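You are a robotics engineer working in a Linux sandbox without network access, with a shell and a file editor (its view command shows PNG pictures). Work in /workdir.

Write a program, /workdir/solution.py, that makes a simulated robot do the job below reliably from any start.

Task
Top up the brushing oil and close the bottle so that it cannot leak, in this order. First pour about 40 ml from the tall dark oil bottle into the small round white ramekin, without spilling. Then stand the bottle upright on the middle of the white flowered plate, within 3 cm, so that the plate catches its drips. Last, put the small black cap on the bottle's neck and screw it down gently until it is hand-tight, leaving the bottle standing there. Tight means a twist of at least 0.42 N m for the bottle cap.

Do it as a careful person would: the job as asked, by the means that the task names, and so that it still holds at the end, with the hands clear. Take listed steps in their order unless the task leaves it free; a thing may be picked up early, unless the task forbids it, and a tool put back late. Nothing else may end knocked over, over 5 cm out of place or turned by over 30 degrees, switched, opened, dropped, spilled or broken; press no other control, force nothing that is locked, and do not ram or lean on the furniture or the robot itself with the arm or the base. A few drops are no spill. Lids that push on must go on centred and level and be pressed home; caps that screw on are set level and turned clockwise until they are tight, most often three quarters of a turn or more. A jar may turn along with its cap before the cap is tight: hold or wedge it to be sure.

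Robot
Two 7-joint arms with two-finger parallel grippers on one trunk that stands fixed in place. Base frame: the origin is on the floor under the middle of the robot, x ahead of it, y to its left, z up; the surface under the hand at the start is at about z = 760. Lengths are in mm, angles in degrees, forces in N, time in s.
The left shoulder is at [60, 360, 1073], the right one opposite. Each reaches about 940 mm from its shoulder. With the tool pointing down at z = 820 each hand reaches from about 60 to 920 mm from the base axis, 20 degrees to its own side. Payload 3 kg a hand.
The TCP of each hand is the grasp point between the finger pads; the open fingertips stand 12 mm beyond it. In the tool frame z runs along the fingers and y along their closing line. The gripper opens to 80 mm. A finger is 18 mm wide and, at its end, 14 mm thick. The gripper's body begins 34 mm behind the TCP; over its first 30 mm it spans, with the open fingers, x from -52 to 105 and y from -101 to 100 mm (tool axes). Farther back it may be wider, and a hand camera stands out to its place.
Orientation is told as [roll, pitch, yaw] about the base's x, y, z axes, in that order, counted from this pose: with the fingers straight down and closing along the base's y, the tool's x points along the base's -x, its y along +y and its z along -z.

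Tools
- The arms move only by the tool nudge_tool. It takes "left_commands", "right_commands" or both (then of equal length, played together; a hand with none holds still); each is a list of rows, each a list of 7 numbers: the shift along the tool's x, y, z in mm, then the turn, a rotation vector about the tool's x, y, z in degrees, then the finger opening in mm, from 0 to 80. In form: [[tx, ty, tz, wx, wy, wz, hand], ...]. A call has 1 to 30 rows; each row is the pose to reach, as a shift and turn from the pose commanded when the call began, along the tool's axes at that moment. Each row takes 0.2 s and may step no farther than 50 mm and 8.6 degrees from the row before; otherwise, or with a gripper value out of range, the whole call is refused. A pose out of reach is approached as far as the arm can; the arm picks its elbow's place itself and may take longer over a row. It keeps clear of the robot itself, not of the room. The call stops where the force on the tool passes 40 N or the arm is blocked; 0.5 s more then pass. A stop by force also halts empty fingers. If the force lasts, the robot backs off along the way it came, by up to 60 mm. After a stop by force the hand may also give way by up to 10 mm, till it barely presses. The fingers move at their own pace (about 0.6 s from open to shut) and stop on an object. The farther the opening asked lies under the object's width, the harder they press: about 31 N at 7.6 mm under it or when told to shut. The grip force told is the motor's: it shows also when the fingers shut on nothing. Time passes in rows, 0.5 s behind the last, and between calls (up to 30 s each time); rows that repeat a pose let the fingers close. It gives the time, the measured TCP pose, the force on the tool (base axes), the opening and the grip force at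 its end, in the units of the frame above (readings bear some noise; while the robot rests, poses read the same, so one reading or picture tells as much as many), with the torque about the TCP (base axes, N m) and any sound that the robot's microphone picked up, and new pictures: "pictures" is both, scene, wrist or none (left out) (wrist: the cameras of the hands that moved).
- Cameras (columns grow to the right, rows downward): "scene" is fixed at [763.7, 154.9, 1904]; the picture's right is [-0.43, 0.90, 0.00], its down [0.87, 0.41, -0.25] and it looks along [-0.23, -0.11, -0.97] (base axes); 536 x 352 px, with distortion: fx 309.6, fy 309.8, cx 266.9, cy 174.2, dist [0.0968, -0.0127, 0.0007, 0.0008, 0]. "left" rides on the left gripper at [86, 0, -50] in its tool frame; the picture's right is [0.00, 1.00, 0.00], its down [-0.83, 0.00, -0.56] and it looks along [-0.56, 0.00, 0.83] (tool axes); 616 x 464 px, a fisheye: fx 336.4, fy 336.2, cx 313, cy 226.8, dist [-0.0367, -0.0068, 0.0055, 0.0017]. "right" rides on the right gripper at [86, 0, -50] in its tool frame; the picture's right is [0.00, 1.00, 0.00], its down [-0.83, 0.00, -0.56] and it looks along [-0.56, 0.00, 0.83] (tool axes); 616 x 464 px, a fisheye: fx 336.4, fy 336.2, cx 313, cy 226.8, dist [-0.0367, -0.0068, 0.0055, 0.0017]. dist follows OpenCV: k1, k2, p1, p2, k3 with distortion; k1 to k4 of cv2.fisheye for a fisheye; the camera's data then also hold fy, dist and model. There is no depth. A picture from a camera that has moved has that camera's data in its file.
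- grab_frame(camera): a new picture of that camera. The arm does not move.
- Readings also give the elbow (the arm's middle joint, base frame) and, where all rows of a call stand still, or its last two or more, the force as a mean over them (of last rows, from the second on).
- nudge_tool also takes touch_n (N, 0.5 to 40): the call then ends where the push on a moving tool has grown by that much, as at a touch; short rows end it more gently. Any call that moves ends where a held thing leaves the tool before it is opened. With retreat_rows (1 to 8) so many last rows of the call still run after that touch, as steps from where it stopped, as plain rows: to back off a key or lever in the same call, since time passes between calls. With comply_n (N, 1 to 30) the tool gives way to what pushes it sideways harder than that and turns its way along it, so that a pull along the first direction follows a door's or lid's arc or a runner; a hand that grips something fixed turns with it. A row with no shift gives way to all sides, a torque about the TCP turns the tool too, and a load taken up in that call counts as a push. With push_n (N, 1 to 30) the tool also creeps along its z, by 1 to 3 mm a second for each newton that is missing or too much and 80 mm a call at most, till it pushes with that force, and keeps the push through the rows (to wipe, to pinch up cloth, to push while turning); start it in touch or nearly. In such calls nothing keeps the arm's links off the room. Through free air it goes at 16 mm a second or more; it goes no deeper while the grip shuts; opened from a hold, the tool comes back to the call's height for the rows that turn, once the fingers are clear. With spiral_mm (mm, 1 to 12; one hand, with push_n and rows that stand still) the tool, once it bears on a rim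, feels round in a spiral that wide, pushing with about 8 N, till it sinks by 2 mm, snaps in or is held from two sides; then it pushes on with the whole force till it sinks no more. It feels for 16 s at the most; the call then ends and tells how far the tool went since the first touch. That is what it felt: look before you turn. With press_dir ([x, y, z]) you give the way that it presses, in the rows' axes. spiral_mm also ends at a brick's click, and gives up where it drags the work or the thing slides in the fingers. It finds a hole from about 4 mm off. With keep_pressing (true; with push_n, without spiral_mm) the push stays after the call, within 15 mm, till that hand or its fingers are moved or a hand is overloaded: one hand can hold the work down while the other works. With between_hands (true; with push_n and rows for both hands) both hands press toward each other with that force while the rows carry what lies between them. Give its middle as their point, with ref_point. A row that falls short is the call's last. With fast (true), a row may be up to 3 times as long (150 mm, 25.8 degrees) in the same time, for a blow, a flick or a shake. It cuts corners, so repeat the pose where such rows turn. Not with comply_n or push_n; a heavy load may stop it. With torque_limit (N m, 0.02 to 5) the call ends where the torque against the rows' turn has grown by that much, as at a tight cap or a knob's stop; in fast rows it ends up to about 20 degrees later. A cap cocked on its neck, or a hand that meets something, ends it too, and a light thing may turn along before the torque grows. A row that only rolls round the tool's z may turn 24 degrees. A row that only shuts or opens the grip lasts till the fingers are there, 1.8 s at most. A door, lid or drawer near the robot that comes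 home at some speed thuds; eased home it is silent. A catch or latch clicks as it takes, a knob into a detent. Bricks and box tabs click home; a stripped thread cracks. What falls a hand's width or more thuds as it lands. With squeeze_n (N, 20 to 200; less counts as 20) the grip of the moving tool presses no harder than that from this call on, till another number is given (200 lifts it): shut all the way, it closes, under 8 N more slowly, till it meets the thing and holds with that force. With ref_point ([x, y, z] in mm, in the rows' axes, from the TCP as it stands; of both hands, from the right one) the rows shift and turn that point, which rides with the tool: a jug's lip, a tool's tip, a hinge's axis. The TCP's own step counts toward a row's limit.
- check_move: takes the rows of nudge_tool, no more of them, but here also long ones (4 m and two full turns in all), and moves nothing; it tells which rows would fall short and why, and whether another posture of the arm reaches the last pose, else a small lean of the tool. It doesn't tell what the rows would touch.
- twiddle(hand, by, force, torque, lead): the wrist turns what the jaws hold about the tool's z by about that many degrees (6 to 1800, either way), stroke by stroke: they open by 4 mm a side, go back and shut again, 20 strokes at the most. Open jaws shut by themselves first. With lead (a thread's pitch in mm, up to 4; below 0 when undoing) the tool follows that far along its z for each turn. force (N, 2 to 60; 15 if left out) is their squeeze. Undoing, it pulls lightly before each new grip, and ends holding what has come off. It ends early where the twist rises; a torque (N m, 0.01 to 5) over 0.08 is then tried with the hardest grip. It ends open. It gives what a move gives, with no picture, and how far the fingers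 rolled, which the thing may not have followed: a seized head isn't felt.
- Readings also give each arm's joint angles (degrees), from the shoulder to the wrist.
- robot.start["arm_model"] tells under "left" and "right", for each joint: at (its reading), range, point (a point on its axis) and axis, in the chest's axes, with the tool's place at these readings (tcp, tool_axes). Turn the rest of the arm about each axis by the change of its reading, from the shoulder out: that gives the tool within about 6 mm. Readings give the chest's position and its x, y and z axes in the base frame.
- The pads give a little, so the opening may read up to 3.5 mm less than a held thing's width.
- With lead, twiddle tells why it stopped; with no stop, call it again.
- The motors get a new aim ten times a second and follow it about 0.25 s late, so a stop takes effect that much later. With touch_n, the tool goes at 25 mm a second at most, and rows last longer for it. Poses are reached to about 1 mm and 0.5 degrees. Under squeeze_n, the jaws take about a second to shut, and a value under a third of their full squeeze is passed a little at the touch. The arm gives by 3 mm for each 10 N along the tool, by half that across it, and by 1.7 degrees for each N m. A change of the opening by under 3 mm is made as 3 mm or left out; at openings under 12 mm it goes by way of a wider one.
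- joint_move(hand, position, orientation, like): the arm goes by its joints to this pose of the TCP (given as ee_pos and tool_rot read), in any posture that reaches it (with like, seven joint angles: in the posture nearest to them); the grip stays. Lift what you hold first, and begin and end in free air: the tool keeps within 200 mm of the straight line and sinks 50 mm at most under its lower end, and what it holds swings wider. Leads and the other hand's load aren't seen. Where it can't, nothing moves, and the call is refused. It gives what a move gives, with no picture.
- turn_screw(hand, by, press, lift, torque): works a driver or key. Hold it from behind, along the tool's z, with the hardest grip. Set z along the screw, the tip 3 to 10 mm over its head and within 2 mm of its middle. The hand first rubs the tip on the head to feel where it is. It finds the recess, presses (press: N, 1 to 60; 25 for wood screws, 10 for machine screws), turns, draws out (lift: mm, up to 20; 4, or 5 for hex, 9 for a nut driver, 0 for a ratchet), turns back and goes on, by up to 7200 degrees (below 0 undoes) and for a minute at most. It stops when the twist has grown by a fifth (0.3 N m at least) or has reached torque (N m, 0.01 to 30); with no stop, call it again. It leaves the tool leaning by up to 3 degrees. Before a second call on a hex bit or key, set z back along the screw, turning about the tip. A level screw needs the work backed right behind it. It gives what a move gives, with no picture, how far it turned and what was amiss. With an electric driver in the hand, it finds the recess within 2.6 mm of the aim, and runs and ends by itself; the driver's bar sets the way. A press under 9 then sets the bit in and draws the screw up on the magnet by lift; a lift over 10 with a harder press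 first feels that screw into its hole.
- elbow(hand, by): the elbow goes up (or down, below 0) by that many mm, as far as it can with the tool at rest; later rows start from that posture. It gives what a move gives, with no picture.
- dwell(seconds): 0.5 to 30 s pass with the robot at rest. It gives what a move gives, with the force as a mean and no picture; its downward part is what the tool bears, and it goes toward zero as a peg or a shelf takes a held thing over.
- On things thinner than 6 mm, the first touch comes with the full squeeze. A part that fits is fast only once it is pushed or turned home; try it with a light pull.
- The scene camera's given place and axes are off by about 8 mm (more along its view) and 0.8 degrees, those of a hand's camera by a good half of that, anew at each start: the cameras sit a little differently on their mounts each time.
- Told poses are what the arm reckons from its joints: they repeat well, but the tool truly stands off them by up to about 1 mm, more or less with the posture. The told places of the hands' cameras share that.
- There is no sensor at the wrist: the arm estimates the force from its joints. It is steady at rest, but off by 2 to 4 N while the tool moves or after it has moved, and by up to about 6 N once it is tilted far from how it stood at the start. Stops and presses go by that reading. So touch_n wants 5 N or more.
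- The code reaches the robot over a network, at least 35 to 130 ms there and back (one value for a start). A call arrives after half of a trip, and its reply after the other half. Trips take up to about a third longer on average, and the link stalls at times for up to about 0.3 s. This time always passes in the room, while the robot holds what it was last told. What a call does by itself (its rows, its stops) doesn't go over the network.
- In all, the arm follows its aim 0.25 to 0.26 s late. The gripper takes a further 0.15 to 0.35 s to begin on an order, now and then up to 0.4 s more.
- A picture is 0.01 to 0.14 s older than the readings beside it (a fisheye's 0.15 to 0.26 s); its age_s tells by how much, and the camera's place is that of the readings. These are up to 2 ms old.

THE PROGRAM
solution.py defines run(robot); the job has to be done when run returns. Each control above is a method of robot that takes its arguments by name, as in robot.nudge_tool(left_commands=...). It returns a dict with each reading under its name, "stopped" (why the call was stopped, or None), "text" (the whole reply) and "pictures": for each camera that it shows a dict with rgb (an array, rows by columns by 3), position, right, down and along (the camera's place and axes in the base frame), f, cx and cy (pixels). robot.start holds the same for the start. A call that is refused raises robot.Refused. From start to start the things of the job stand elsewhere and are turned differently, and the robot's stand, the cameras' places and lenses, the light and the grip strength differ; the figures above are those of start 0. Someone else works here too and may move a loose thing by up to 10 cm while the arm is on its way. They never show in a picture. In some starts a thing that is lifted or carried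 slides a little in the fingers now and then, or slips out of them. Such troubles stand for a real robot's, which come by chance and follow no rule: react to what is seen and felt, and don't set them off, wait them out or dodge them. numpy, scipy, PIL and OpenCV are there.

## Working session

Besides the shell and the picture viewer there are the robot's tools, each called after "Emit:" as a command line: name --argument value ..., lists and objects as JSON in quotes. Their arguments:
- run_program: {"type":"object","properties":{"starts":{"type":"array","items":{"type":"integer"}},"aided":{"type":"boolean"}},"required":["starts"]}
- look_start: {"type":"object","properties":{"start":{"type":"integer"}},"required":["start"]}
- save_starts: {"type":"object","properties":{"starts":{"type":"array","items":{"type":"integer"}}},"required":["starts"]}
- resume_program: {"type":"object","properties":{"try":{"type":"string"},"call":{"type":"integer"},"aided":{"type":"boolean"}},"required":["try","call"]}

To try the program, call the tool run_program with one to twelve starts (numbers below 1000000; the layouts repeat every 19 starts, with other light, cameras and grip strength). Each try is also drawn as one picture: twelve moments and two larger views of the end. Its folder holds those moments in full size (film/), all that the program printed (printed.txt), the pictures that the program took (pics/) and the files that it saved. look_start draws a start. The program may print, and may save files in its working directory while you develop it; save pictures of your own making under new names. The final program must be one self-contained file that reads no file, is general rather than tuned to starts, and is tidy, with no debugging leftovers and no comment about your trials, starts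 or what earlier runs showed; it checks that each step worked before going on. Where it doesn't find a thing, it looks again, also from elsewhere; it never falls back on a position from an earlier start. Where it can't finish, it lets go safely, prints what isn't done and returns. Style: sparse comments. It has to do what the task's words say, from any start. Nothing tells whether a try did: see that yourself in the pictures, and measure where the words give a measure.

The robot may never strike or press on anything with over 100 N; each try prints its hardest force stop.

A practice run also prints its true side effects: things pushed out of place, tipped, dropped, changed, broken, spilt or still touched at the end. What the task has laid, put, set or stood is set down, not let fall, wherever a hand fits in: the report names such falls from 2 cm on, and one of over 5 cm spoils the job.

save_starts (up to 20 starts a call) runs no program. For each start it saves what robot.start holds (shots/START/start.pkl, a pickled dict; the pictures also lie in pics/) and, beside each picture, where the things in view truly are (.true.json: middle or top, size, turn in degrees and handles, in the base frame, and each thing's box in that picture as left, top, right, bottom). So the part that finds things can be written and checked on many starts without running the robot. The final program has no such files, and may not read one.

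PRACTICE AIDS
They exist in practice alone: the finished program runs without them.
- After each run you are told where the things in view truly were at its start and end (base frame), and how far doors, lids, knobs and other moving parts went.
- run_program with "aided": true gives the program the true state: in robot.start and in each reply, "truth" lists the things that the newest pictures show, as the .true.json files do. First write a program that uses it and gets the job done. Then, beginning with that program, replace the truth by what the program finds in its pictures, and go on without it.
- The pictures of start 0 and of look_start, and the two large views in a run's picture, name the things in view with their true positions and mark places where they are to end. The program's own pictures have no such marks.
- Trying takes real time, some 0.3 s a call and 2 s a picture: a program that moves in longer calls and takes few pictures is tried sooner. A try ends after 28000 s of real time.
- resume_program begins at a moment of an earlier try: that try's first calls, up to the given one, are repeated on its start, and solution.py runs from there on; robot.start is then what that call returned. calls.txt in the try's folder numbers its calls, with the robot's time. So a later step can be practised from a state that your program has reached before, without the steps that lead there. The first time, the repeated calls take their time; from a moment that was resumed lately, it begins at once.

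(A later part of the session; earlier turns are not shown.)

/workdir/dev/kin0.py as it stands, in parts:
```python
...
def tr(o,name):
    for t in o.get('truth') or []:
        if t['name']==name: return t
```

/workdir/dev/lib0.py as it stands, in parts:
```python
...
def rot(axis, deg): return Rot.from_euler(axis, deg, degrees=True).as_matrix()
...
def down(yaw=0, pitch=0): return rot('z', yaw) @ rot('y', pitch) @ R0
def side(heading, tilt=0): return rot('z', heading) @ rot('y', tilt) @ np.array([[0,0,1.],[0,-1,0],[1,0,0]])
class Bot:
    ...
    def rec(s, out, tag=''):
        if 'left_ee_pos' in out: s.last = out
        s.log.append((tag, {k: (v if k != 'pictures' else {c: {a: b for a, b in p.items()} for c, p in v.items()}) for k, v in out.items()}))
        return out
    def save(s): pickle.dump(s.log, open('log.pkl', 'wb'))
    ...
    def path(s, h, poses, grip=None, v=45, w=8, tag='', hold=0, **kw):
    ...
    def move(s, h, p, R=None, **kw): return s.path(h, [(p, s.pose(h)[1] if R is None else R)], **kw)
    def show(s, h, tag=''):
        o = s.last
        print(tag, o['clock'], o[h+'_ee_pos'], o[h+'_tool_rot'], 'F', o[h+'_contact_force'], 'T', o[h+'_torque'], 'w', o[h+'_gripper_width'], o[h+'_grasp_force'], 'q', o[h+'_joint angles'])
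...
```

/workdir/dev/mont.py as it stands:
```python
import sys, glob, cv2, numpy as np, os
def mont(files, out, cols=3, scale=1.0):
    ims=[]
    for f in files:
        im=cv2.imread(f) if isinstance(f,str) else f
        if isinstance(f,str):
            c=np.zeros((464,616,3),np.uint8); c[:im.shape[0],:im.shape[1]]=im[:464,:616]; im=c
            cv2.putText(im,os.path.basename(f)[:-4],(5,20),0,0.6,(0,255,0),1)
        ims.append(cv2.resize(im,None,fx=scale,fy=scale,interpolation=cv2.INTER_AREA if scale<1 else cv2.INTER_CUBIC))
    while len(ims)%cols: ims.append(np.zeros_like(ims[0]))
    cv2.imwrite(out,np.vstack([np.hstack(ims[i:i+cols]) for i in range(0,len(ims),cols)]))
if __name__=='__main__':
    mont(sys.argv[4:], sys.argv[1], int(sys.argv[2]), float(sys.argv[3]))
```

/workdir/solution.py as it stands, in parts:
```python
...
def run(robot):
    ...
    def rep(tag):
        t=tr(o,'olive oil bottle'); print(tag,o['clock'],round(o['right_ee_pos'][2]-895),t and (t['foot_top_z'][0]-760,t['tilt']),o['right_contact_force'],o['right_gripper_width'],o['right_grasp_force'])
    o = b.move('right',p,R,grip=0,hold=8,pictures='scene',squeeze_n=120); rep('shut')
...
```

Emit:
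run_program --starts '[0,19,4,15]' --aided true

```text
start 0: the program ran to its end; ended at 24 s after 17 calls; force stops 0; side effects: oil bottle is still touched; picture: runs/004_start0/film.png
truly, at the start (base frame, mm): olive oil bottle middle [745.0, 185.0, 913.0], turned -22.0 degrees; oil dish middle [384.0, -246.0, 783.0], turned 65.0 degrees; plate top [385.0, 54.0, 765.0], turned -171.0 degrees
truly, at the end (base frame, mm): olive oil bottle middle [744.0, 185.0, 913.0], turned -21.0 degrees; oil dish middle [384.0, -246.0, 783.0], turned 65.0 degrees; plate top [385.0, 54.0, 765.0], turned -171.0 degrees; bottle cap middle [850.0, 230.0, 769.0], turned -90.0 degrees; pepper mill middle [820.0, 340.0, 850.0], turned -90.0 degrees; flour spoon middle [725.0, 410.0, 769.0], turned -87.0 degrees; salt shaker middle [840.0, 410.0, 804.0], turned -90.0 degrees; flour tub middle [831.0, -51.0, 786.0], turned -122.0 degrees; mozzarella piece middle [733.0, -105.0, 773.0], turned -98.0 degrees; mozzarella piece middle [649.0, -115.0, 790.0], turned -100.0 degrees; square bowl middle [684.0, -135.0, 804.0], turned -90.0 degrees; mozzarella piece middle [721.0, -134.0, 773.0], turned -90.0 degrees; mozzarella piece middle [746.0, -141.0, 784.0], turned -96.0 degrees; mozzarella piece middle [720.0, -143.0, 787.0], turned -174.0 degrees; mozzarella piece middle [663.0, -135.0, 778.0], turned -104.0 degrees; mozzarella piece middle [695.0, -149.0, 774.0], turned -90.0 degrees
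shut 10.9 0 (0.0, 0) [1.5, 3.4, -0.4] 58.1 30.7
lift 11.7 2 (2.0, 0) [-1.7, 3.7, -7.3] 58.1 31.1
lift 12.4 14 (14.0, 0) [0.7, 2.0, -9.0] 58.1 30.8
lift 13.2 20 (19.0, 0) [0.5, 1.3, -6.7] 58.1 31.1
lift 14.1 30 (30.0, 0) [0.3, 3.3, -7.2] 58.1 30.9
lift 15.1 46 (45.0, 0) [0.5, 1.8, -8.4] 58.1 31.2
lift 16.0 59 (59.0, 0) [-1.6, 2.7, -8.6] 58.1 31.2
lift 17.2 80 (80.0, 0) [-0.9, 4.5, -9.6] 58.1 30.5
lift 18.1 101 (101.0, 0) [-0.8, 2.2, -9.3] 58.1 31.7
lift 18.9 98 (98.0, 0) [-1.3, 1.7, -8.1] 58.1 30.9
lift 19.6 100 (100.0, 0) [-1.9, 1.2, -8.9] 58.1 31.7
lift 21.4 51 (51.0, 0) [-0.6, 2.3, -6.4] 58.1 31.1
lift 23.0 10 (9.0, 0) [-1.0, 2.3, -5.7] 58.1 30.8
lift 23.7 0 (0.0, 0) [-1.1, 1.1, -4.8] 58.1 30.9

start 19: the program ran to its end; ended at 23 s after 17 calls; force stops 0; side effects: oil bottle is still touched; picture: runs/004_start19/film.png
truly, at the start (base frame, mm): olive oil bottle middle [745.0, 185.0, 913.0], turned -22.0 degrees; oil dish middle [384.0, -246.0, 783.0], turned 65.0 degrees; plate top [385.0, 54.0, 765.0], turned -171.0 degrees; mozzarella piece middle [632.0, -145.0, 794.0], turned -80.0 degrees; mozzarella piece middle [634.0, -169.0, 795.0], turned -87.0 degrees; mozzarella piece middle [664.0, -192.0, 805.0], turned -89.0 degrees; mozzarella piece middle [671.0, -163.0, 801.0], turned -56.0 degrees; mozzarella piece middle [653.0, -142.0, 791.0], turned -92.0 degrees; mozzarella piece middle [649.0, -115.0, 790.0], turned -100.0 degrees; square bowl middle [684.0, -135.0, 804.0], turned -90.0 degrees; mozzarella piece middle [647.0, -185.0, 784.0], turned -98.0 degrees
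truly, at the end (base frame, mm): olive oil bottle middle [744.0, 185.0, 913.0], turned -22.0 degrees; oil dish middle [384.0, -246.0, 783.0], turned 65.0 degrees; plate top [385.0, 54.0, 765.0], turned -171.0 degrees; bottle cap middle [850.0, 230.0, 769.0], turned -90.0 degrees; pepper mill middle [820.0, 340.0, 850.0], turned -90.0 degrees; flour spoon middle [725.0, 410.0, 769.0], turned -87.0 degrees; salt shaker middle [840.0, 410.0, 804.0], turned -90.0 degrees; flour tub middle [831.0, -51.0, 786.0], turned -122.0 degrees; mozzarella piece middle [733.0, -105.0, 773.0], turned -98.0 degrees; mozzarella piece middle [649.0, -115.0, 790.0], turned -100.0 degrees; square bowl middle [684.0, -135.0, 804.0], turned -90.0 degrees; mozzarella piece middle [721.0, -134.0, 773.0], turned -90.0 degrees; mozzarella piece middle [746.0, -141.0, 784.0], turned -96.0 degrees; mozzarella piece middle [720.0, -143.0, 787.0], turned -174.0 degrees; mozzarella piece middle [663.0, -135.0, 778.0], turned -104.0 degrees; mozzarella piece middle [653.0, -142.0, 791.0], turned -92.0 degrees
shut 9.6 1 (0.0, 0) [2.5, -0.3, -0.6] 58.1 39.9
lift 10.4 2 (0.0, 0) [3.2, 0.2, -9.5] 58.1 39.8
lift 11.4 15 (13.0, 1) [1.8, 0.7, -8.8] 58.1 39.8
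lift 12.2 20 (19.0, 0) [2.6, 0.3, -8.7] 58.1 40.5
lift 13.2 29 (28.0, 0) [3.7, 0.4, -9.1] 58.1 40.1
lift 14.2 46 (44.0, 1) [3.3, 0.4, -10.0] 58.1 39.8
lift 15.2 59 (57.0, 0) [4.7, -0.5, -9.8] 58.1 40.2
lift 16.4 81 (79.0, 0) [3.3, -0.1, -10.5] 58.1 40.1
lift 17.4 100 (99.0, 0) [4.4, 0.6, -10.0] 58.1 40.0
lift 18.2 99 (98.0, 0) [4.3, 0.5, -9.8] 58.1 40.0
lift 19.0 100 (99.0, 0) [3.7, 0.9, -10.5] 58.1 39.4
lift 20.8 50 (48.0, 0) [3.2, -0.7, -9.9] 58.1 39.9
lift 22.4 11 (9.0, 0) [1.3, 1.0, -8.6] 58.1 39.7
lift 23.4 1 (0.0, 0) [1.4, 0.1, -3.1] 58.1 40.3

start 4: the program ran to its end; ended at 23 s after 17 calls; force stops 1, the hardest at 44 N; side effects: oil bottle is still touched; picture: runs/004_start4/film.png
truly, at the start (base frame, mm): olive oil bottle middle [735.0, -17.0, 913.0], turned -110.0 degrees; oil dish middle [311.0, -171.0, 783.0], turned 83.0 degrees; plate top [516.0, -37.0, 765.0], turned -100.0 degrees; mozzarella piece middle [582.0, -295.0, 794.0], turned -80.0 degrees; mozzarella piece middle [584.0, -319.0, 795.0], turned -87.0 degrees; mozzarella piece middle [621.0, -313.0, 801.0], turned -56.0 degrees; mozzarella piece middle [613.0, -342.0, 805.0], turned -89.0 degrees; pepper mill middle [770.0, 190.0, 850.0], turned -90.0 degrees; mozzarella piece middle [599.0, -265.0, 790.0], turned -100.0 degrees; mozzarella piece middle [603.0, -292.0, 791.0], turned -92.0 degrees; square bowl middle [634.0, -285.0, 804.0], turned -90.0 degrees; basil sprig middle [545.0, -135.0, 785.0], turned -107.0 degrees; mozzarella piece middle [597.0, -335.0, 784.0], turned -98.0 degrees
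truly, at the end (base frame, mm): olive oil bottle middle [735.0, -18.0, 913.0], turned -109.0 degrees; oil dish middle [311.0, -171.0, 783.0], turned 83.0 degrees; plate top [516.0, -37.0, 765.0], turned -100.0 degrees; bottle cap middle [800.0, 80.0, 769.0], turned -90.0 degrees; pepper mill middle [770.0, 190.0, 850.0], turned -90.0 degrees; flour tub middle [781.0, -201.0, 786.0], turned -122.0 degrees; basil sprig middle [545.0, -135.0, 785.0], turned -107.0 degrees; flowered plate middle [516.0, -37.0, 769.0], turned -100.0 degrees; mozzarella piece middle [683.0, -255.0, 773.0], turned -98.0 degrees; flour spoon middle [675.0, 260.0, 769.0], turned -87.0 degrees; salt shaker middle [790.0, 260.0, 804.0], turned -90.0 degrees; mozzarella piece middle [696.0, -291.0, 784.0], turned -96.0 degrees; mozzarella piece middle [671.0, -284.0, 773.0], turned -90.0 degrees; square bowl middle [634.0, -285.0, 804.0], turned -90.0 degrees; mozzarella piece middle [599.0, -265.0, 790.0], turned -100.0 degrees; mozzarella piece middle [670.0, -293.0, 787.0], turned -174.0 degrees
shut 9.5 0 (0.0, 0) [6.0, -5.6, 3.1] 58.1 37.0
lift 10.4 3 (2.0, 1) [5.0, -4.2, -4.3] 58.1 36.8
lift 11.1 14 (13.0, 0) [3.4, -4.5, -3.7] 58.1 36.8
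lift 12.0 23 (0.0, 0) [3.8, -3.7, 5.0] 58.1 37.1
lift 13.3 29 (0.0, 0) [3.3, -4.3, 6.1] 58.1 36.7
lift 14.3 42 (13.0, 1) [4.8, -4.1, -5.1] 58.1 37.3
lift 15.2 60 (31.0, 1) [4.7, -3.8, -5.9] 58.1 36.7
lift 16.2 80 (51.0, 1) [3.5, -6.4, -2.5] 58.1 36.2
lift 17.1 100 (71.0, 0) [3.0, -2.5, -5.0] 58.1 36.8
lift 17.9 100 (71.0, 0) [1.1, -4.1, -3.0] 58.1 37.1
lift 18.7 100 (71.0, 0) [2.0, -4.2, -2.5] 58.1 36.4
lift 20.4 50 (21.0, 1) [4.0, -5.4, -3.9] 58.1 36.8
lift 22.0 29 (0.0, 1) [-4.7, -9.4, 34.6] 58.1 36.5
STOP  stopped in row 2 (right hand): the force on the tool passed its limit at 44 N (the readings are from after the stop); the commanded pose is now the measured one
lift 22.8 28 (0.0, 1) [3.4, -4.1, -1.4] 58.1 36.5

start 15: the program crashed; ended at 2 s after 1 calls; force stops 0; side effects: none; picture: runs/004_start15/film.png
truly, at the start (base frame, mm): olive oil bottle middle [699.0, 67.0, 913.0], turned -53.0 degrees; oil dish middle [430.0, -299.0, 783.0], turned -10.0 degrees; plate top [500.0, 0.0, 765.0], turned -90.0 degrees
truly, at the end (base frame, mm): olive oil bottle middle [699.0, 67.0, 913.0], turned -53.0 degrees; oil dish middle [430.0, -299.0, 783.0], turned -10.0 degrees; plate top [500.0, 0.0, 765.0], turned -90.0 degrees; pastry brush middle [400.0, 270.0, 766.0], turned -90.0 degrees
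Traceback (most recent call last):
  File "solution.py", line 102, in run
    q = best_q(ch,p,R,1); q,_ = ch.ik(q,pre,R,20)
                                ~~~~~^^^^^^^^^^^^
  File "solution.py", line 72, in ik
    e = np.concatenate([(p-pc)/1000, Rot.from_matrix(R @ Rc.transpose(0,2,1)).as_rotvec()*0.3], 1)
                                     ~~~~~~~~~~~~~~~^^^^^^^^^^^^^^^^^^^^^^^^^
  File "scipy/spatial/transform/_rotation.pyx", line 1159, in scipy.spatial.transform._rotation.Rotation.from_matrix
numpy.linalg.LinAlgError: SVD did not converge
```

```bash
cd /workdir && cat >> dev/kin0.py <<'EOF'
import warnings; warnings.filterwarnings('ignore')
def aim(target, az, zen, dist, off=20):
    R = down(az, -(zen-34.2+off))
    v = rot('z',az) @ np.array([np.sin(np.radians(zen)),0,-np.cos(np.radians(zen))])
    return np.array(target,float) - v*dist - R @ np.array([86,0,-50.]), R
EOF
cat > dev/e2.py <<'EOF'
def run(robot):
    b = Bot(robot)
    p,R=b.pose('right')
    o = b.move('right',p+[0,0,30],R,v=20)
    ram=np.array([384,-246,850.]); az=120
    def pose(t,up=0):
        Rr=rot('z',az)@rot('y',t)@side(0); m=ram-rot('z',az)[:,0]*15; m[2]=max(m[2],760+306*np.cos(np.radians(t))+45)+up
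        return m-Rr[:,0]*171,Rr
    def rep(tag,o2):
        t=tr(o2,'olive oil bottle'); print(tag,o['clock'],t and (t['centre'],t['tilt']),o.get('right_mean force'),o['right_torque'],o['right_gripper_width'])
    o = b.path('right',[pose(30,80),pose(50,20),pose(65)],v=30,w=5,pictures='both'); rep('65',o)
    pl,Rl = aim([384,-246,800],az+180-40,40,250)
    b.path('left',[(pl+[0,150,100],Rl),(pl,Rl)],pictures='both'); b.show('left','obs')
    for t in range(67,90,2):
        o = b.move('right',*pose(t),hold=5)
        if o['stopped']: break
        rep(t,b.rec(robot.grab_frame(camera='left'),str(t)))
    o = b.path('right',[pose(80),pose(70)],pictures='both')
    o=b.rec(robot.grab_frame(camera='left'),'end'); print(tr(o,'oil dish'))
    b.save()
EOF
cat dev/lib0.py dev/kin0.py dev/e2.py > solution.py
```

```text
(no output)
```

Emit:
resume_program --try "004_start0" --call 14 --aided true

```text
start 0: the program ran to its end; ended at 54 s after 29 calls; force stops 0; side effects: oil bottle tipped; oil bottle is still touched; picture: runs/005_start0/film.png
truly, at the start (base frame, mm): olive oil bottle middle [745.0, 185.0, 913.0], turned -22.0 degrees; oil dish middle [384.0, -246.0, 783.0], turned 65.0 degrees; plate top [385.0, 54.0, 765.0], turned -171.0 degrees
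truly, at the end (base frame, mm): olive oil bottle middle [464.0, -383.0, 856.0], turned 30.0 degrees; oil dish middle [384.0, -246.0, 783.0], turned 65.0 degrees; plate top [385.0, 54.0, 765.0], turned -171.0 degrees; sauce bowl middle [732.0, -353.0, 796.0], turned -90.0 degrees; mozzarella piece middle [647.0, -185.0, 784.0], turned -98.0 degrees; mozzarella piece middle [634.0, -169.0, 795.0], turned -87.0 degrees; mozzarella piece middle [664.0, -192.0, 805.0], turned -89.0 degrees; tablespoon middle [774.0, -335.0, 805.0], turned -129.0 degrees; mozzarella piece middle [688.0, -198.0, 798.0], turned -91.0 degrees; mozzarella piece middle [675.0, -189.0, 785.0], turned -95.0 degrees; mozzarella piece middle [632.0, -145.0, 794.0], turned -80.0 degrees; mozzarella piece middle [671.0, -163.0, 801.0], turned -56.0 degrees; mozzarella piece middle [699.0, -182.0, 780.0], turned -87.0 degrees; mozzarella piece middle [678.0, -163.0, 786.0], turned -84.0 degrees; mozzarella piece middle [653.0, -142.0, 791.0], turned -92.0 degrees; flowered plate middle [385.0, 54.0, 769.0], turned -171.0 degrees
65 27.1 ([461.0, -379.0, 869.0], 64) None [-0.09, 0.06, -0.08] 58.1
obs 31.3 [394.5, -185.7, 983.8] [-0.2, -25.7, -99.8] F [0.0, 0.6, 0.7] T [-0.08, 0.07, 0.1] w 80.0 0.1 q [48.9, 14.8, 8.1, 118.4, 30.6, 31.6, -67.6]
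67 33.0 ([462.0, -381.0, 863.0], 67) [-0.32, 2.45, -7.19] [-0.27, 0.09, 0.03] 58.1
69 34.8 ([464.0, -383.0, 858.0], 68) [0.37, 1.82, -6.7] [-0.17, 0.15, 0.03] 58.1
71 36.6 ([464.0, -384.0, 853.0], 71) [-0.48, 0.4, -7.83] [0.01, -0.01, -0.06] 58.1
73 38.4 ([464.0, -385.0, 848.0], 73) [-0.32, 3.05, -6.83] [-0.22, 0.04, 0.04] 58.1
75 40.2 ([466.0, -387.0, 843.0], 74) [-0.07, 2.21, -6.97] [-0.18, 0.12, 0.02] 58.1
77 42.0 ([466.0, -387.0, 838.0], 76) [0.17, 0.6, -6.73] [0.05, 0.03, -0.03] 58.1
79 43.8 ([467.0, -389.0, 833.0], 78) [1.03, 4.24, -6.74] [-0.32, 0.24, 0.02] 58.1
81 45.6 ([467.0, -390.0, 827.0], 81) [0.56, 3.05, -7.01] [-0.19, 0.17, 0.03] 58.1
83 47.4 ([468.0, -391.0, 829.0], 82) [0.32, 3.28, -9.92] [-0.17, 0.19, -0.05] 58.1
85 49.2 ([468.0, -391.0, 835.0], 84) [0.31, 0.57, -9.9] [0.04, 0.09, -0.18] 58.1
87 51.0 ([468.0, -392.0, 840.0], 86) [-0.67, 0.68, -8.31] [0.07, -0.02, -0.13] 58.1
89 52.8 ([468.0, -392.0, 846.0], 88) [0.08, 2.14, -8.57] [-0.17, -0.04, -0.05] 58.1
{'name': 'oil dish', 'centre': [384.0, -246.0, 783.0], 'size': [90.0, 88.0, 46.0], 'yaw': 65.0, 'tilt': 0, 'foot_top_z': [760.0, 806.0]}
```

```bash
cd /workdir && ls runs/005_start0/pics | grep png | tr '\n' ' '; python3 dev/mont.py tmp/m.png 4 0.6 $(ls runs/005_start0/pics/*left.png | tail -12)
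```

```text
018_scene.png 020_right.png 020_scene.png 021_left.png 021_scene.png 023_left.png 025_left.png 028_left.png 030_left.png 032_left.png 035_left.png 037_left.png 039_left.png 042_left.png 044_left.png 046_left.png 049_left.png 050_right.png 050_scene.png 051_left.png 
```

View /workdir/tmp/m.png

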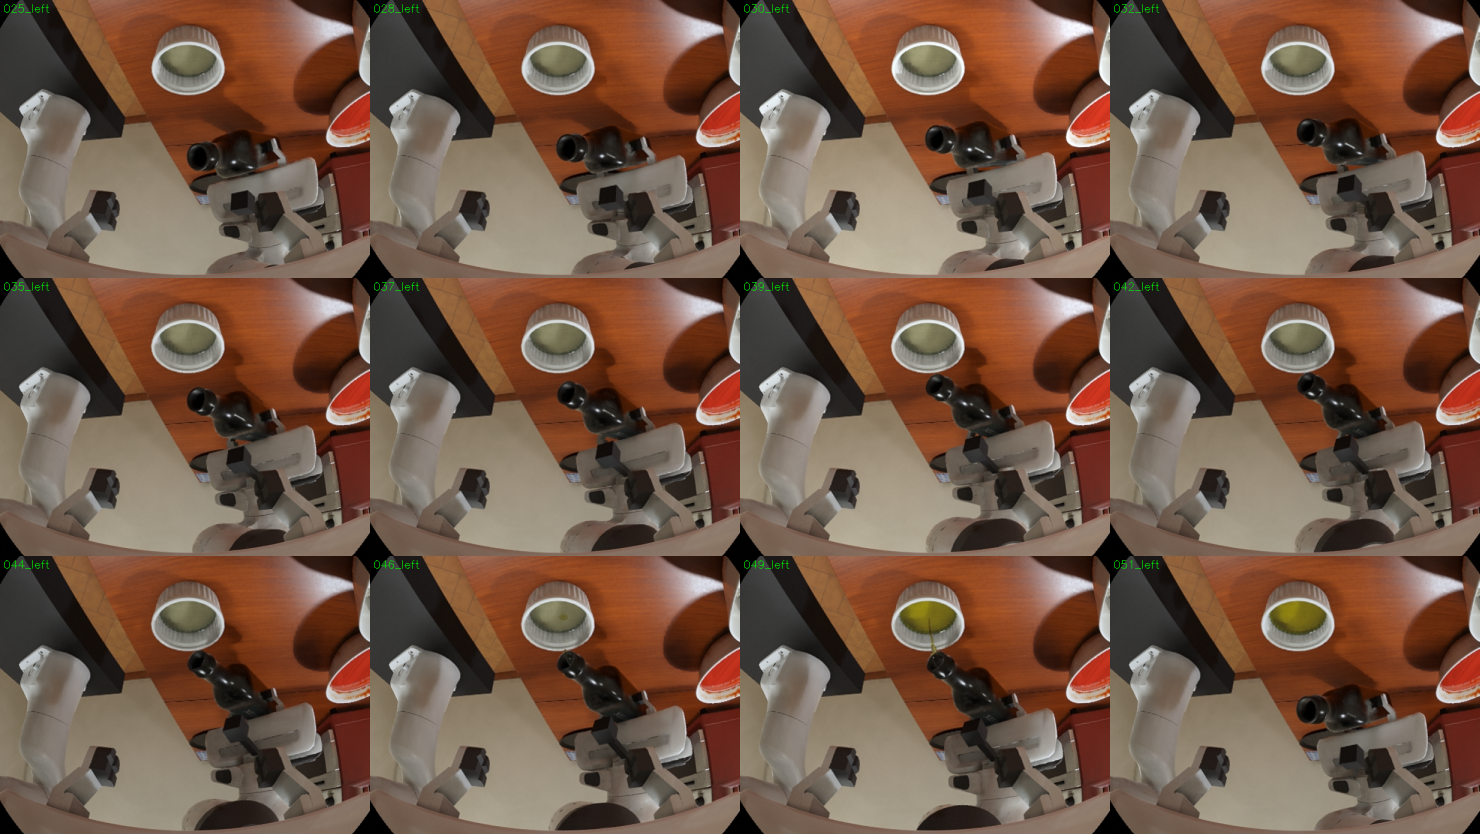

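```bash
cd /workdir && python3 -c "
import cv2,numpy as np
ims=[cv2.resize(cv2.imread(f'runs/005_start0/pics/{n}_left.png')[30:230,230:400],None,fx=2.6,fy=2.6,interpolation=cv2.INTER_CUBIC) for n in ['046','049','051']]
cv2.imwrite('tmp/m.png',np.hstack(ims))"; cat runs/005_start0/calls.txt | tail -14 | tr '\n' ';'
cat > dev/e4.py <<'EOF'
def run(robot):
    b = Bot(robot)
    ram=np.array([384,-246,850.]); az=120
    def pose(t,up=0):
        Rr=rot('z',az)@rot('y',t)@side(0); m=ram-rot('z',az)[:,0]*15; m[2]=max(m[2],760+306*np.cos(np.radians(t))+45)+up
        return m-Rr[:,0]*171,Rr
    pl,Rl = aim([384,-246,790],az+180-60,35,200,10)
    b.path('left',[(pl,Rl)],pictures='both'); b.show('left','obs')
    for k in range(6):
        o=b.rec(robot.dwell(seconds=[0.5,0.5,2,2,10,10][k])); print(o['clock'],o['right_mean force'])
    for t in [86,88,90,92]:
        o = b.move('right',*pose(t),tag=str(t))
        for k in range(9):
            b.rec(robot.grab_frame(camera='left'),str(t))
            o=b.rec(robot.dwell(seconds=[1,1,1,1,2,2,4,8,8][k]),str(t)); print(t,o['clock'],o['right_mean force'][2],o['right_torque'],o['right_tool_rot'][1])
    o = b.path('right',[pose(80),pose(75)],pictures='both')
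    o=b.rec(robot.grab_frame(camera='left'),'end')
    b.save()
EOF
cat dev/lib0.py dev/kin0.py dev/e4.py > solution.py
```

```text
30 43.8 s nudge_tool;31 43.9 s grab_frame;32 45.6 s nudge_tool;33 45.7 s grab_frame;34 47.4 s nudge_tool;35 47.5 s grab_frame;36 49.2 s nudge_tool;37 49.3 s grab_frame;38 51.0 s nudge_tool;39 51.1 s grab_frame;40 52.8 s nudge_tool;41 52.9 s grab_frame;42 54.2 s nudge_tool;43 54.4 s grab_frame;
```

View /workdir/tmp/m.png

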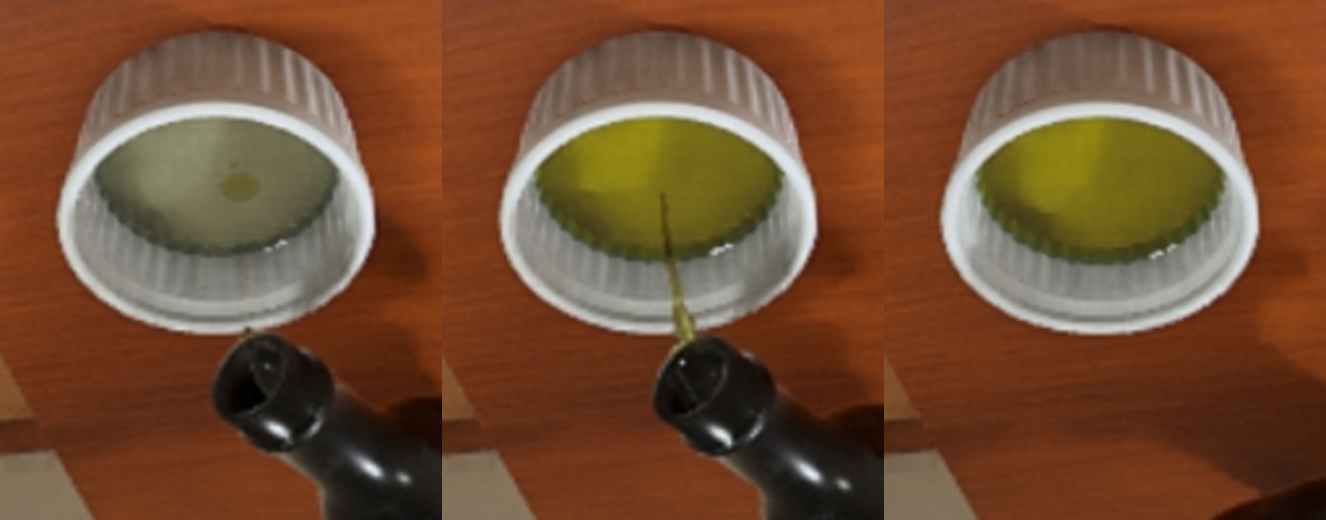

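Emit:
resume_program --try "005_start0" --call 35 --aided true

```text
start 0: the program ran to its end; ended at 215 s after 85 calls; force stops 0; side effects: oil bottle tipped; spilled 24 ml or g; oil bottle is still touched; something was spilt; picture: runs/006_start0/film.png
truly, at the start (base frame, mm): olive oil bottle middle [745.0, 185.0, 913.0], turned -22.0 degrees; oil dish middle [384.0, -246.0, 783.0], turned 65.0 degrees; plate top [385.0, 54.0, 765.0], turned -171.0 degrees
truly, at the end (base frame, mm): olive oil bottle middle [465.0, -387.0, 843.0], turned 30.0 degrees; oil dish middle [384.0, -246.0, 783.0], turned 65.0 degrees; plate top [385.0, 54.0, 765.0], turned -171.0 degrees; sauce bowl middle [732.0, -353.0, 796.0], turned -90.0 degrees; mozzarella piece middle [634.0, -169.0, 795.0], turned -87.0 degrees; mozzarella piece middle [632.0, -145.0, 794.0], turned -80.0 degrees; tablespoon middle [774.0, -335.0, 805.0], turned -129.0 degrees; mozzarella piece middle [647.0, -185.0, 784.0], turned -98.0 degrees; mozzarella piece middle [664.0, -192.0, 805.0], turned -89.0 degrees; mozzarella piece middle [688.0, -198.0, 798.0], turned -91.0 degrees; mozzarella piece middle [653.0, -142.0, 791.0], turned -92.0 degrees; mozzarella piece middle [671.0, -163.0, 801.0], turned -56.0 degrees; mozzarella piece middle [649.0, -115.0, 790.0], turned -100.0 degrees; mozzarella piece middle [699.0, -182.0, 780.0], turned -87.0 degrees; mozzarella piece middle [678.0, -163.0, 786.0], turned -84.0 degrees; flowered plate middle [385.0, 54.0, 769.0], turned -171.0 degrees
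obs 48.7 [395.3, -227.1, 922.4] [0.0, -10.6, -120.1] F [0.2, 0.9, -0.9] T [-0.24, 0.05, -0.04] w 80.0 0.1 q [54.2, 29.2, 4.9, 101.7, 9.8, 44.5, -68.4]
49.7 [-0.13, 2.38, -8.74]
50.8 [-0.13, 2.39, -8.78]
53.3 [-0.14, 2.4, -8.8]
55.9 [-0.18, 2.41, -8.82]
66.4 [-0.18, 2.4, -8.8]
77.0 [-0.21, 2.42, -8.78]
86 79.3 -8.14 [-0.12, 0.16, -0.2] 3.7
86 80.9 -8.14 [-0.13, 0.15, -0.18] 3.7
86 82.5 -8.15 [-0.14, 0.16, -0.2] 3.7
86 84.1 -8.16 [-0.13, 0.16, -0.2] 3.7
86 86.7 -8.19 [-0.12, 0.16, -0.19] 3.7
86 89.3 -8.16 [-0.14, 0.16, -0.2] 3.7
86 93.9 -8.15 [-0.14, 0.16, -0.2] 3.7
86 102.5 -8.14 [-0.14, 0.17, -0.2] 3.7
86 111.1 -8.12 [-0.13, 0.18, -0.19] 3.7
88 113.4 -9.0 [0.11, -0.04, -0.18] 2.3
88 115.0 -8.97 [0.1, -0.05, -0.18] 2.3
88 116.6 -8.94 [0.11, -0.05, -0.18] 2.3
88 118.2 -8.91 [0.1, -0.04, -0.18] 2.3
88 120.8 -8.9 [0.12, -0.04, -0.17] 2.3
88 123.4 -8.87 [0.09, -0.05, -0.18] 2.3
88 128.0 -8.78 [0.1, -0.05, -0.17] 2.3
88 136.6 -8.77 [0.09, -0.05, -0.19] 2.3
88 145.2 -8.72 [0.09, -0.03, -0.16] 2.3
90 147.6 -7.54 [-0.17, -0.01, -0.06] 0.0
90 149.2 -7.39 [-0.16, 0.01, -0.05] 0.0
90 150.8 -7.3 [-0.15, -0.03, -0.06] 0.0
90 152.4 -7.26 [-0.16, -0.01, -0.06] 0.0
90 155.0 -7.14 [-0.15, 0.0, -0.04] 0.0
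90 157.6 -7.06 [-0.17, 0.01, -0.04] 0.0
90 162.2 -6.97 [-0.16, 0.01, -0.04] 0.0
90 170.8 -6.86 [-0.15, 0.0, -0.04] 0.0
90 179.4 -6.83 [-0.16, 0.01, -0.04] 0.0
92 181.7 -5.78 [-0.22, -0.11, -0.16] -2.1
92 183.3 -5.65 [-0.21, -0.13, -0.15] -2.1
92 184.9 -5.56 [-0.21, -0.11, -0.16] -2.1
92 186.5 -5.48 [-0.19, -0.11, -0.14] -2.1
92 189.1 -5.4 [-0.2, -0.1, -0.17] -2.1
92 191.7 -5.37 [-0.21, -0.12, -0.17] -2.1
92 196.3 -5.31 [-0.2, -0.09, -0.16] -2.1
92 204.9 -5.23 [-0.21, -0.1, -0.16] -2.1
92 213.5 -5.2 [-0.22, -0.09, -0.15] -2.1
```

```bash
cd /workdir && python3 -c "
import cv2,numpy as np,pickle
log=pickle.load(open('runs/006_start0/log.pkl','rb'))
ims=[]
for tag,o in log:
    if 'taken' in o:
        im=o['pictures']['left']['rgb'][60:280,215:415,::-1].copy(); cv2.putText(im,tag+' '+str(len(ims)),(3,15),0,0.5,(0,255,0),1); ims.append(im)
ims=[ims[i] for i in [0,4,8,9,10,11,13,15,17,18,19,20,21,23,26,27,28,30,32,34,36]]
cv2.imwrite('tmp/m.png',np.vstack([np.hstack(ims[i:i+7]) for i in (0,7,14)]))"
```

```text
(no output)
```

View /workdir/tmp/m.png

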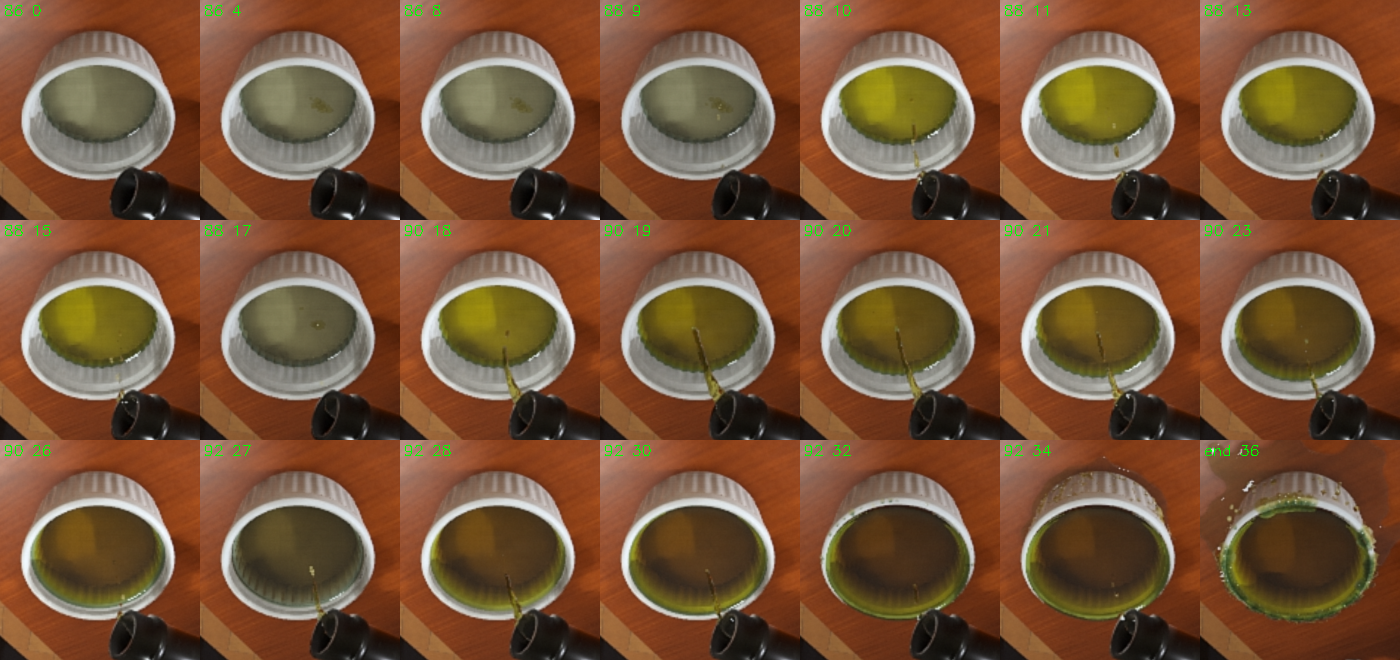

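```bash
cd /workdir && cat > dev/e5.py <<'EOF'
def brief(o):
    return [l for l in o['text'].split('\n') if not l.startswith(('left_','right_','chest','clock'))]
def run(robot):
    b = Bot(robot)
    p,R=b.pose('right')
    R=side(100)
    o = b.path('right',[(np.array([385,54,1000.])-R[:,2]*2,R),(np.array([385,54,912.])-R[:,2]*2,R)],v=30,w=5); b.show('right')
    o = b.move('right',np.array([385,54,890.])-R[:,2]*2,R,v=2,touch_n=7,pictures='scene'); b.show('right'); print(tr(o,'olive oil bottle'))
    p,_=b.pose('right')
    b.move('right',p,R,grip=80,hold=3)
    b.move('right',p+[0,0,70],R,v=20)
    o=b.move('right',p+[0,0,70],R,grip=0,hold=4,pictures='both'); b.show('right'); t=tr(o,'olive oil bottle'); print(t)
    Rl=down(-30)
    cap=np.array([850,230,775.])
    o=b.path('left',[([600,300,1200],Rl),([800,230,1050],Rl),(cap+[0,0,80],Rl)],pictures='wrist'); b.show('left')
    o=b.move('left',cap,Rl,v=15,grip=55,pictures='wrist'); b.show('left')
    o=b.move('left',cap,Rl,grip=0,hold=4,pictures='wrist'); b.show('left')
    o=b.move('left',cap+[0,0,80],Rl,v=15,pictures='wrist'); b.show('left'); print(tr(o,'bottle cap'))
    top=np.array([*t['centre'][:2],t['foot_top_z'][1]]); Rl=down(10)
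    o=b.path('left',[([750,200,1150],Rl),(top+[0,0,80],Rl),(top+[0,0,30],Rl)],pictures='both'); b.show('left');print(tr(o,'bottle cap'))
    b.save()
EOF
cat dev/lib0.py dev/kin0.py dev/e5.py > solution.py
```

```text
(no output)
```

Emit:
resume_program --try "004_start0" --call 14 --aided true

```text
start 0: the program ran to its end; ended at 43 s after 10 calls; force stops 0; side effects: oil bottle is still touched; oil bottle/cap is still touched; picture: runs/007_start0/film.png
truly, at the start (base frame, mm): olive oil bottle middle [745.0, 185.0, 913.0], turned -22.0 degrees; oil dish middle [384.0, -246.0, 783.0], turned 65.0 degrees; plate top [385.0, 54.0, 765.0], turned -171.0 degrees
truly, at the end (base frame, mm): olive oil bottle middle [386.0, 53.0, 918.0], turned 10.0 degrees; oil dish middle [384.0, -246.0, 783.0], turned 65.0 degrees; bottle cap middle [385.0, 53.0, 1094.0], turned -45.0 degrees; flowered plate middle [385.0, 54.0, 769.0], turned -171.0 degrees; mozzarella piece middle [632.0, -145.0, 794.0], turned -80.0 degrees; mozzarella piece middle [649.0, -115.0, 790.0], turned -100.0 degrees; mozzarella piece middle [634.0, -169.0, 795.0], turned -87.0 degrees; mozzarella piece middle [653.0, -142.0, 791.0], turned -92.0 degrees; wooden spoon middle [370.0, 400.0, 768.0], turned -90.0 degrees; mozzarella piece middle [663.0, -135.0, 778.0], turned -104.0 degrees; square bowl middle [684.0, -135.0, 804.0], turned -90.0 degrees; mozzarella piece middle [671.0, -163.0, 801.0], turned -56.0 degrees; mozzarella piece middle [647.0, -185.0, 784.0], turned -98.0 degrees; mozzarella piece middle [664.0, -192.0, 805.0], turned -89.0 degrees; mozzarella piece middle [678.0, -163.0, 786.0], turned -84.0 degrees; pastry brush middle [450.0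, 420.0, 766.0], turned -90.0 degrees
 23.4 [385.9, 51.2, 911.6] [33.3, 89.7, -46.7] F [-2.0, 3.1, -7.9] T [0.01, 0.37, -0.58] w 58.1 30.9 q [11.6, 23.3, 19.4, 139.4, 106.5, 76.8, 15.2]
STOP  stopped in row 8 (right hand): the force on the tool changed by as much as was asked; the commanded pose now lies on the row's line, as far along as the tool got
 25.6 [386.2, 51.1, 900.5] [18.2, 89.7, -61.8] F [0.3, 3.4, -5.2] T [0.07, 0.41, -0.36] w 58.1 31.1 q [11.7, 25.2, 19.1, 138.6, 106.2, 76.8, 14.1]
{'name': 'olive oil bottle', 'centre': [386.0, 53.0, 918.0], 'size': [58.0, 58.0, 306.0], 'yaw': 10.0, 'tilt': 0, 'foot_top_z': [765.0, 1071.0]}
 30.2 [386.2, 51.9, 970.6] [-135.6, 89.9, 144.5] F [0.1, 3.2, -4.0] T [0.35, 0.27, -0.42] w 58.1 30.7 q [10.6, 13.3, 21.1, 142.4, 107.7, 77.2, 22.4]
{'name': 'olive oil bottle', 'centre': [386.0, 53.0, 918.0], 'size': [58.0, 58.0, 306.0], 'yaw': 10.0, 'tilt': 0, 'foot_top_z': [765.0, 1071.0]}
 33.8 [850.2, 229.9, 856.1] [-0.1, 0.0, -29.9] F [0.2, 0.4, -1.1] T [-0.17, -0.07, 0.03] w 80.0 0.0 q [9.0, 68.1, 0.8, 41.6, -0.7, 70.5, -20.4]
 35.5 [849.9, 230.4, 774.8] [0.2, -0.1, -29.9] F [-1.0, 0.9, -0.8] T [-0.16, -0.05, 0.23] w 55.0 0.1 q [9.1, 78.3, 0.7, 34.9, -1.0, 66.6, -20.3]
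 37.1 [849.5, 229.8, 774.3] [0.0, -0.1, -29.9] F [0.6, 1.0, -0.1] T [-0.24, 0.22, 0.13] w 32.8 30.7 q [9.0, 78.5, 0.9, 34.6, -0.8, 66.9, -20.4]
 38.9 [850.6, 230.3, 854.9] [-0.1, 0.5, -30.4] F [-1.6, -0.4, 0.0] T [-0.18, -0.11, 0.02] w 32.8 30.4 q [8.9, 69.5, 1.0, 38.9, -1.0, 72.1, -20.8]
{'name': 'bottle cap', 'centre': [851.0, 230.0, 850.0], 'size': [34.0, 33.0, 18.0], 'yaw': -90.0, 'tilt': 1, 'foot_top_z': [841.0, 859.0]}
 43.0 [385.2, 52.3, 1098.9] [0.0, -0.2, 10.1] F [-0.3, 1.0, 0.5] T [-0.12, 0.22, 0.21] w 32.6 30.4 q [33.2, -18.8, 9.5, 134.4, 3.2, 64.1, 50.9]
{'name': 'bottle cap', 'centre': [385.0, 53.0, 1094.0], 'size': [34.0, 33.0, 18.0], 'yaw': -45.0, 'tilt': 0, 'foot_top_z': [1085.0, 1103.0]}
```

```bash
cd /workdir && cat >> dev/kin0.py <<'EOF'
def brief(o):
    return [l for l in o['text'].split('\n') if not l.startswith(('left_','right_','chest','clock'))]
EOF
cat > dev/e6.py <<'EOF'
def run(robot):
    b = Bot(robot)
    def rep(tag):
        g=robot.grab_frame(camera='left'); t=tr(g,'bottle cap'); robot.grab_frame(camera='right')
        print(tag,o['clock'],o['left_ee_pos'],o['left_tool_rot'],o['left_contact_force'],o['left_torque'][2],o['right_torque'][2],o['left_gripper_width'],t and (t['centre'],t['yaw'],t['tilt']),brief(o))
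    p,R=b.pose('left')
    R=down(80)
    o=b.move('left',[386,53,1083],R,v=10); rep('above')
    o=b.move('left',[386,53,1060],R,v=1,touch_n=6); rep('touch')
    o=b.rec(robot.nudge_tool(left_commands=[[0,0,0,0,0,0,0]]*5,push_n=8)); rep('push')
    for k in range(4):
        o=b.rec(robot.nudge_tool(left_commands=[[0,0,0,0,0,8*i,0] for i in range(1,10)],push_n=8,torque_limit=0.6)); rep('turn')
        if o['stopped']: break
    o=b.rec(robot.twiddle(hand='left',by=720,force=25,torque=0.55,lead=3)); rep('twiddle')
    b.save()
EOF
cat dev/lib0.py dev/kin0.py dev/e6.py > solution.py
```

```text
(no output)
```

Emit:
resume_program --try "007_start0" --call 24 --aided true

```text
start 0: the program ran to its end; ended at 85 s after 24 calls; force stops 0; side effects: oil bottle is still touched; picture: runs/008_start0/film.png
truly, at the start (base frame, mm): olive oil bottle middle [745.0, 185.0, 913.0], turned -22.0 degrees; oil dish middle [384.0, -246.0, 783.0], turned 65.0 degrees; plate top [385.0, 54.0, 765.0], turned -171.0 degrees
truly, at the end (base frame, mm): olive oil bottle middle [386.0, 53.0, 918.0], turned 10.0 degrees; bottle cap middle [386.0, 53.0, 1066.0], turned 32.0 degrees; flowered plate middle [385.0, 54.0, 769.0], turned -171.0 degrees; mozzarella piece middle [632.0, -145.0, 794.0], turned -80.0 degrees; mozzarella piece middle [649.0, -115.0, 790.0], turned -100.0 degrees; mozzarella piece middle [634.0, -169.0, 795.0], turned -87.0 degrees; mozzarella piece middle [653.0, -142.0, 791.0], turned -92.0 degrees; wooden spoon middle [370.0, 400.0, 768.0], turned -90.0 degrees; mozzarella piece middle [663.0, -135.0, 778.0], turned -104.0 degrees; square bowl middle [684.0, -135.0, 804.0], turned -90.0 degrees; mozzarella piece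 middle [671.0, -163.0, 801.0], turned -56.0 degrees; mozzarella piece middle [647.0, -185.0, 784.0], turned -98.0 degrees; mozzarella piece middle [664.0, -192.0, 805.0], turned -89.0 degrees; mozzarella piece middle [678.0, -163.0, 786.0], turned -84.0 degrees; pastry brush middle [450.0, 420.0, 766.0], turned -90.0 degrees; mozzarella piece middle [695.0, -149.0, 774.0], turned -90.0 degrees
above 45.5 [386.5, 53.0, 1083.5] [0.0, 0.2, 79.8] [0.3, 1.0, -0.3] -0.08 -0.3 32.4 ([386.0, 54.0, 1078.0], 26.0, 0) ["left joints allow a turn about the tool's z of: [340.0, 0.0]"]
STOP  stopped in row 13 (left hand): the force on the tool changed by as much as was asked; the commanded pose now lies on the row's line, as far along as the tool got
touch 48.8 [386.2, 52.4, 1074.9] [-0.2, 0.1, 80.2] [-0.6, -0.1, -2.2] 0.04 -0.37 32.4 ([386.0, 53.0, 1070.0], 27.0, 0) ["left joints allow a turn about the tool's z of: [340.0, 0.0]", "stopped in row 13 (left hand): the force on the tool changed by as much as was asked; the commanded pose now lies on the row's line, as far along as the tool got"]
push 50.4 [386.4, 52.1, 1074.9] [-0.4, 0.1, 80.2] [-2.2, -1.1, 9.4] 0.13 -0.48 32.4 ([386.0, 53.0, 1070.0], 27.0, 0) ["left joints allow a turn about the tool's z of: [340.0, 0.0]"]
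turn 52.9 [386.2, 51.8, 1074.1] [-0.6, -0.3, 8.3] [-2.6, 0.7, 6.5] 0.13 -0.45 32.4 ([386.0, 53.0, 1069.0], -45.0, 0) ["left joints allow a turn about the tool's z of: [270.0, -70.0]"]
turn 55.3 [386.0, 52.6, 1073.4] [-0.4, -0.4, -63.6] [-2.2, -0.9, 7.6] 0.05 -0.3 32.4 ([386.0, 53.0, 1068.0], -117.0, 0) ["left joints allow a turn about the tool's z of: [230.0, -150.0]"]
turn 57.8 [386.4, 52.2, 1072.7] [-0.2, -0.3, -135.6] [-1.1, 2.3, 8.4] 0.1 -0.47 32.4 ([386.0, 53.0, 1067.0], 171.0, 0) ["left joints allow a turn about the tool's z of: [120.0, -220.0]"]
turn 60.2 [386.7, 52.4, 1071.9] [-0.2, -0.1, 152.1] [0.0, -2.4, 7.7] 0.03 -0.57 32.4 ([386.0, 53.0, 1067.0], 99.0, 1) ["left joints allow a turn about the tool's z of: [50.0, -290.0]"]
twiddle 84.7 [386.6, 52.2, 1071.7] [-0.1, -0.1, -47.0] [0.4, 0.8, 0.7] 0.11 -0.29 50.5 ([386.0, 53.0, 1066.0], 32.0, 0) ['fingers rolled: 58.0', 'strokes: 3', 'stopped: the twist at the wrist rose to the torque asked for']
```

```bash
cd /workdir && L=($(ls runs/008_start0/pics/*left.png)); R=($(ls runs/008_start0/pics/*right.png)); echo ${#L[@]} ${#R[@]}; A=($(ls runs/007_start0/pics/*left.png)); python3 dev/mont.py tmp/m.png 4 0.62 ${A[0]} ${A[1]} ${A[3]} ${A[4]} ${L[-8]} ${L[-6]} ${L[-4]} ${L[-1]} ${R[-8]} ${R[-6]} ${R[-4]} ${R[-1]}
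```

```text
9 8
```

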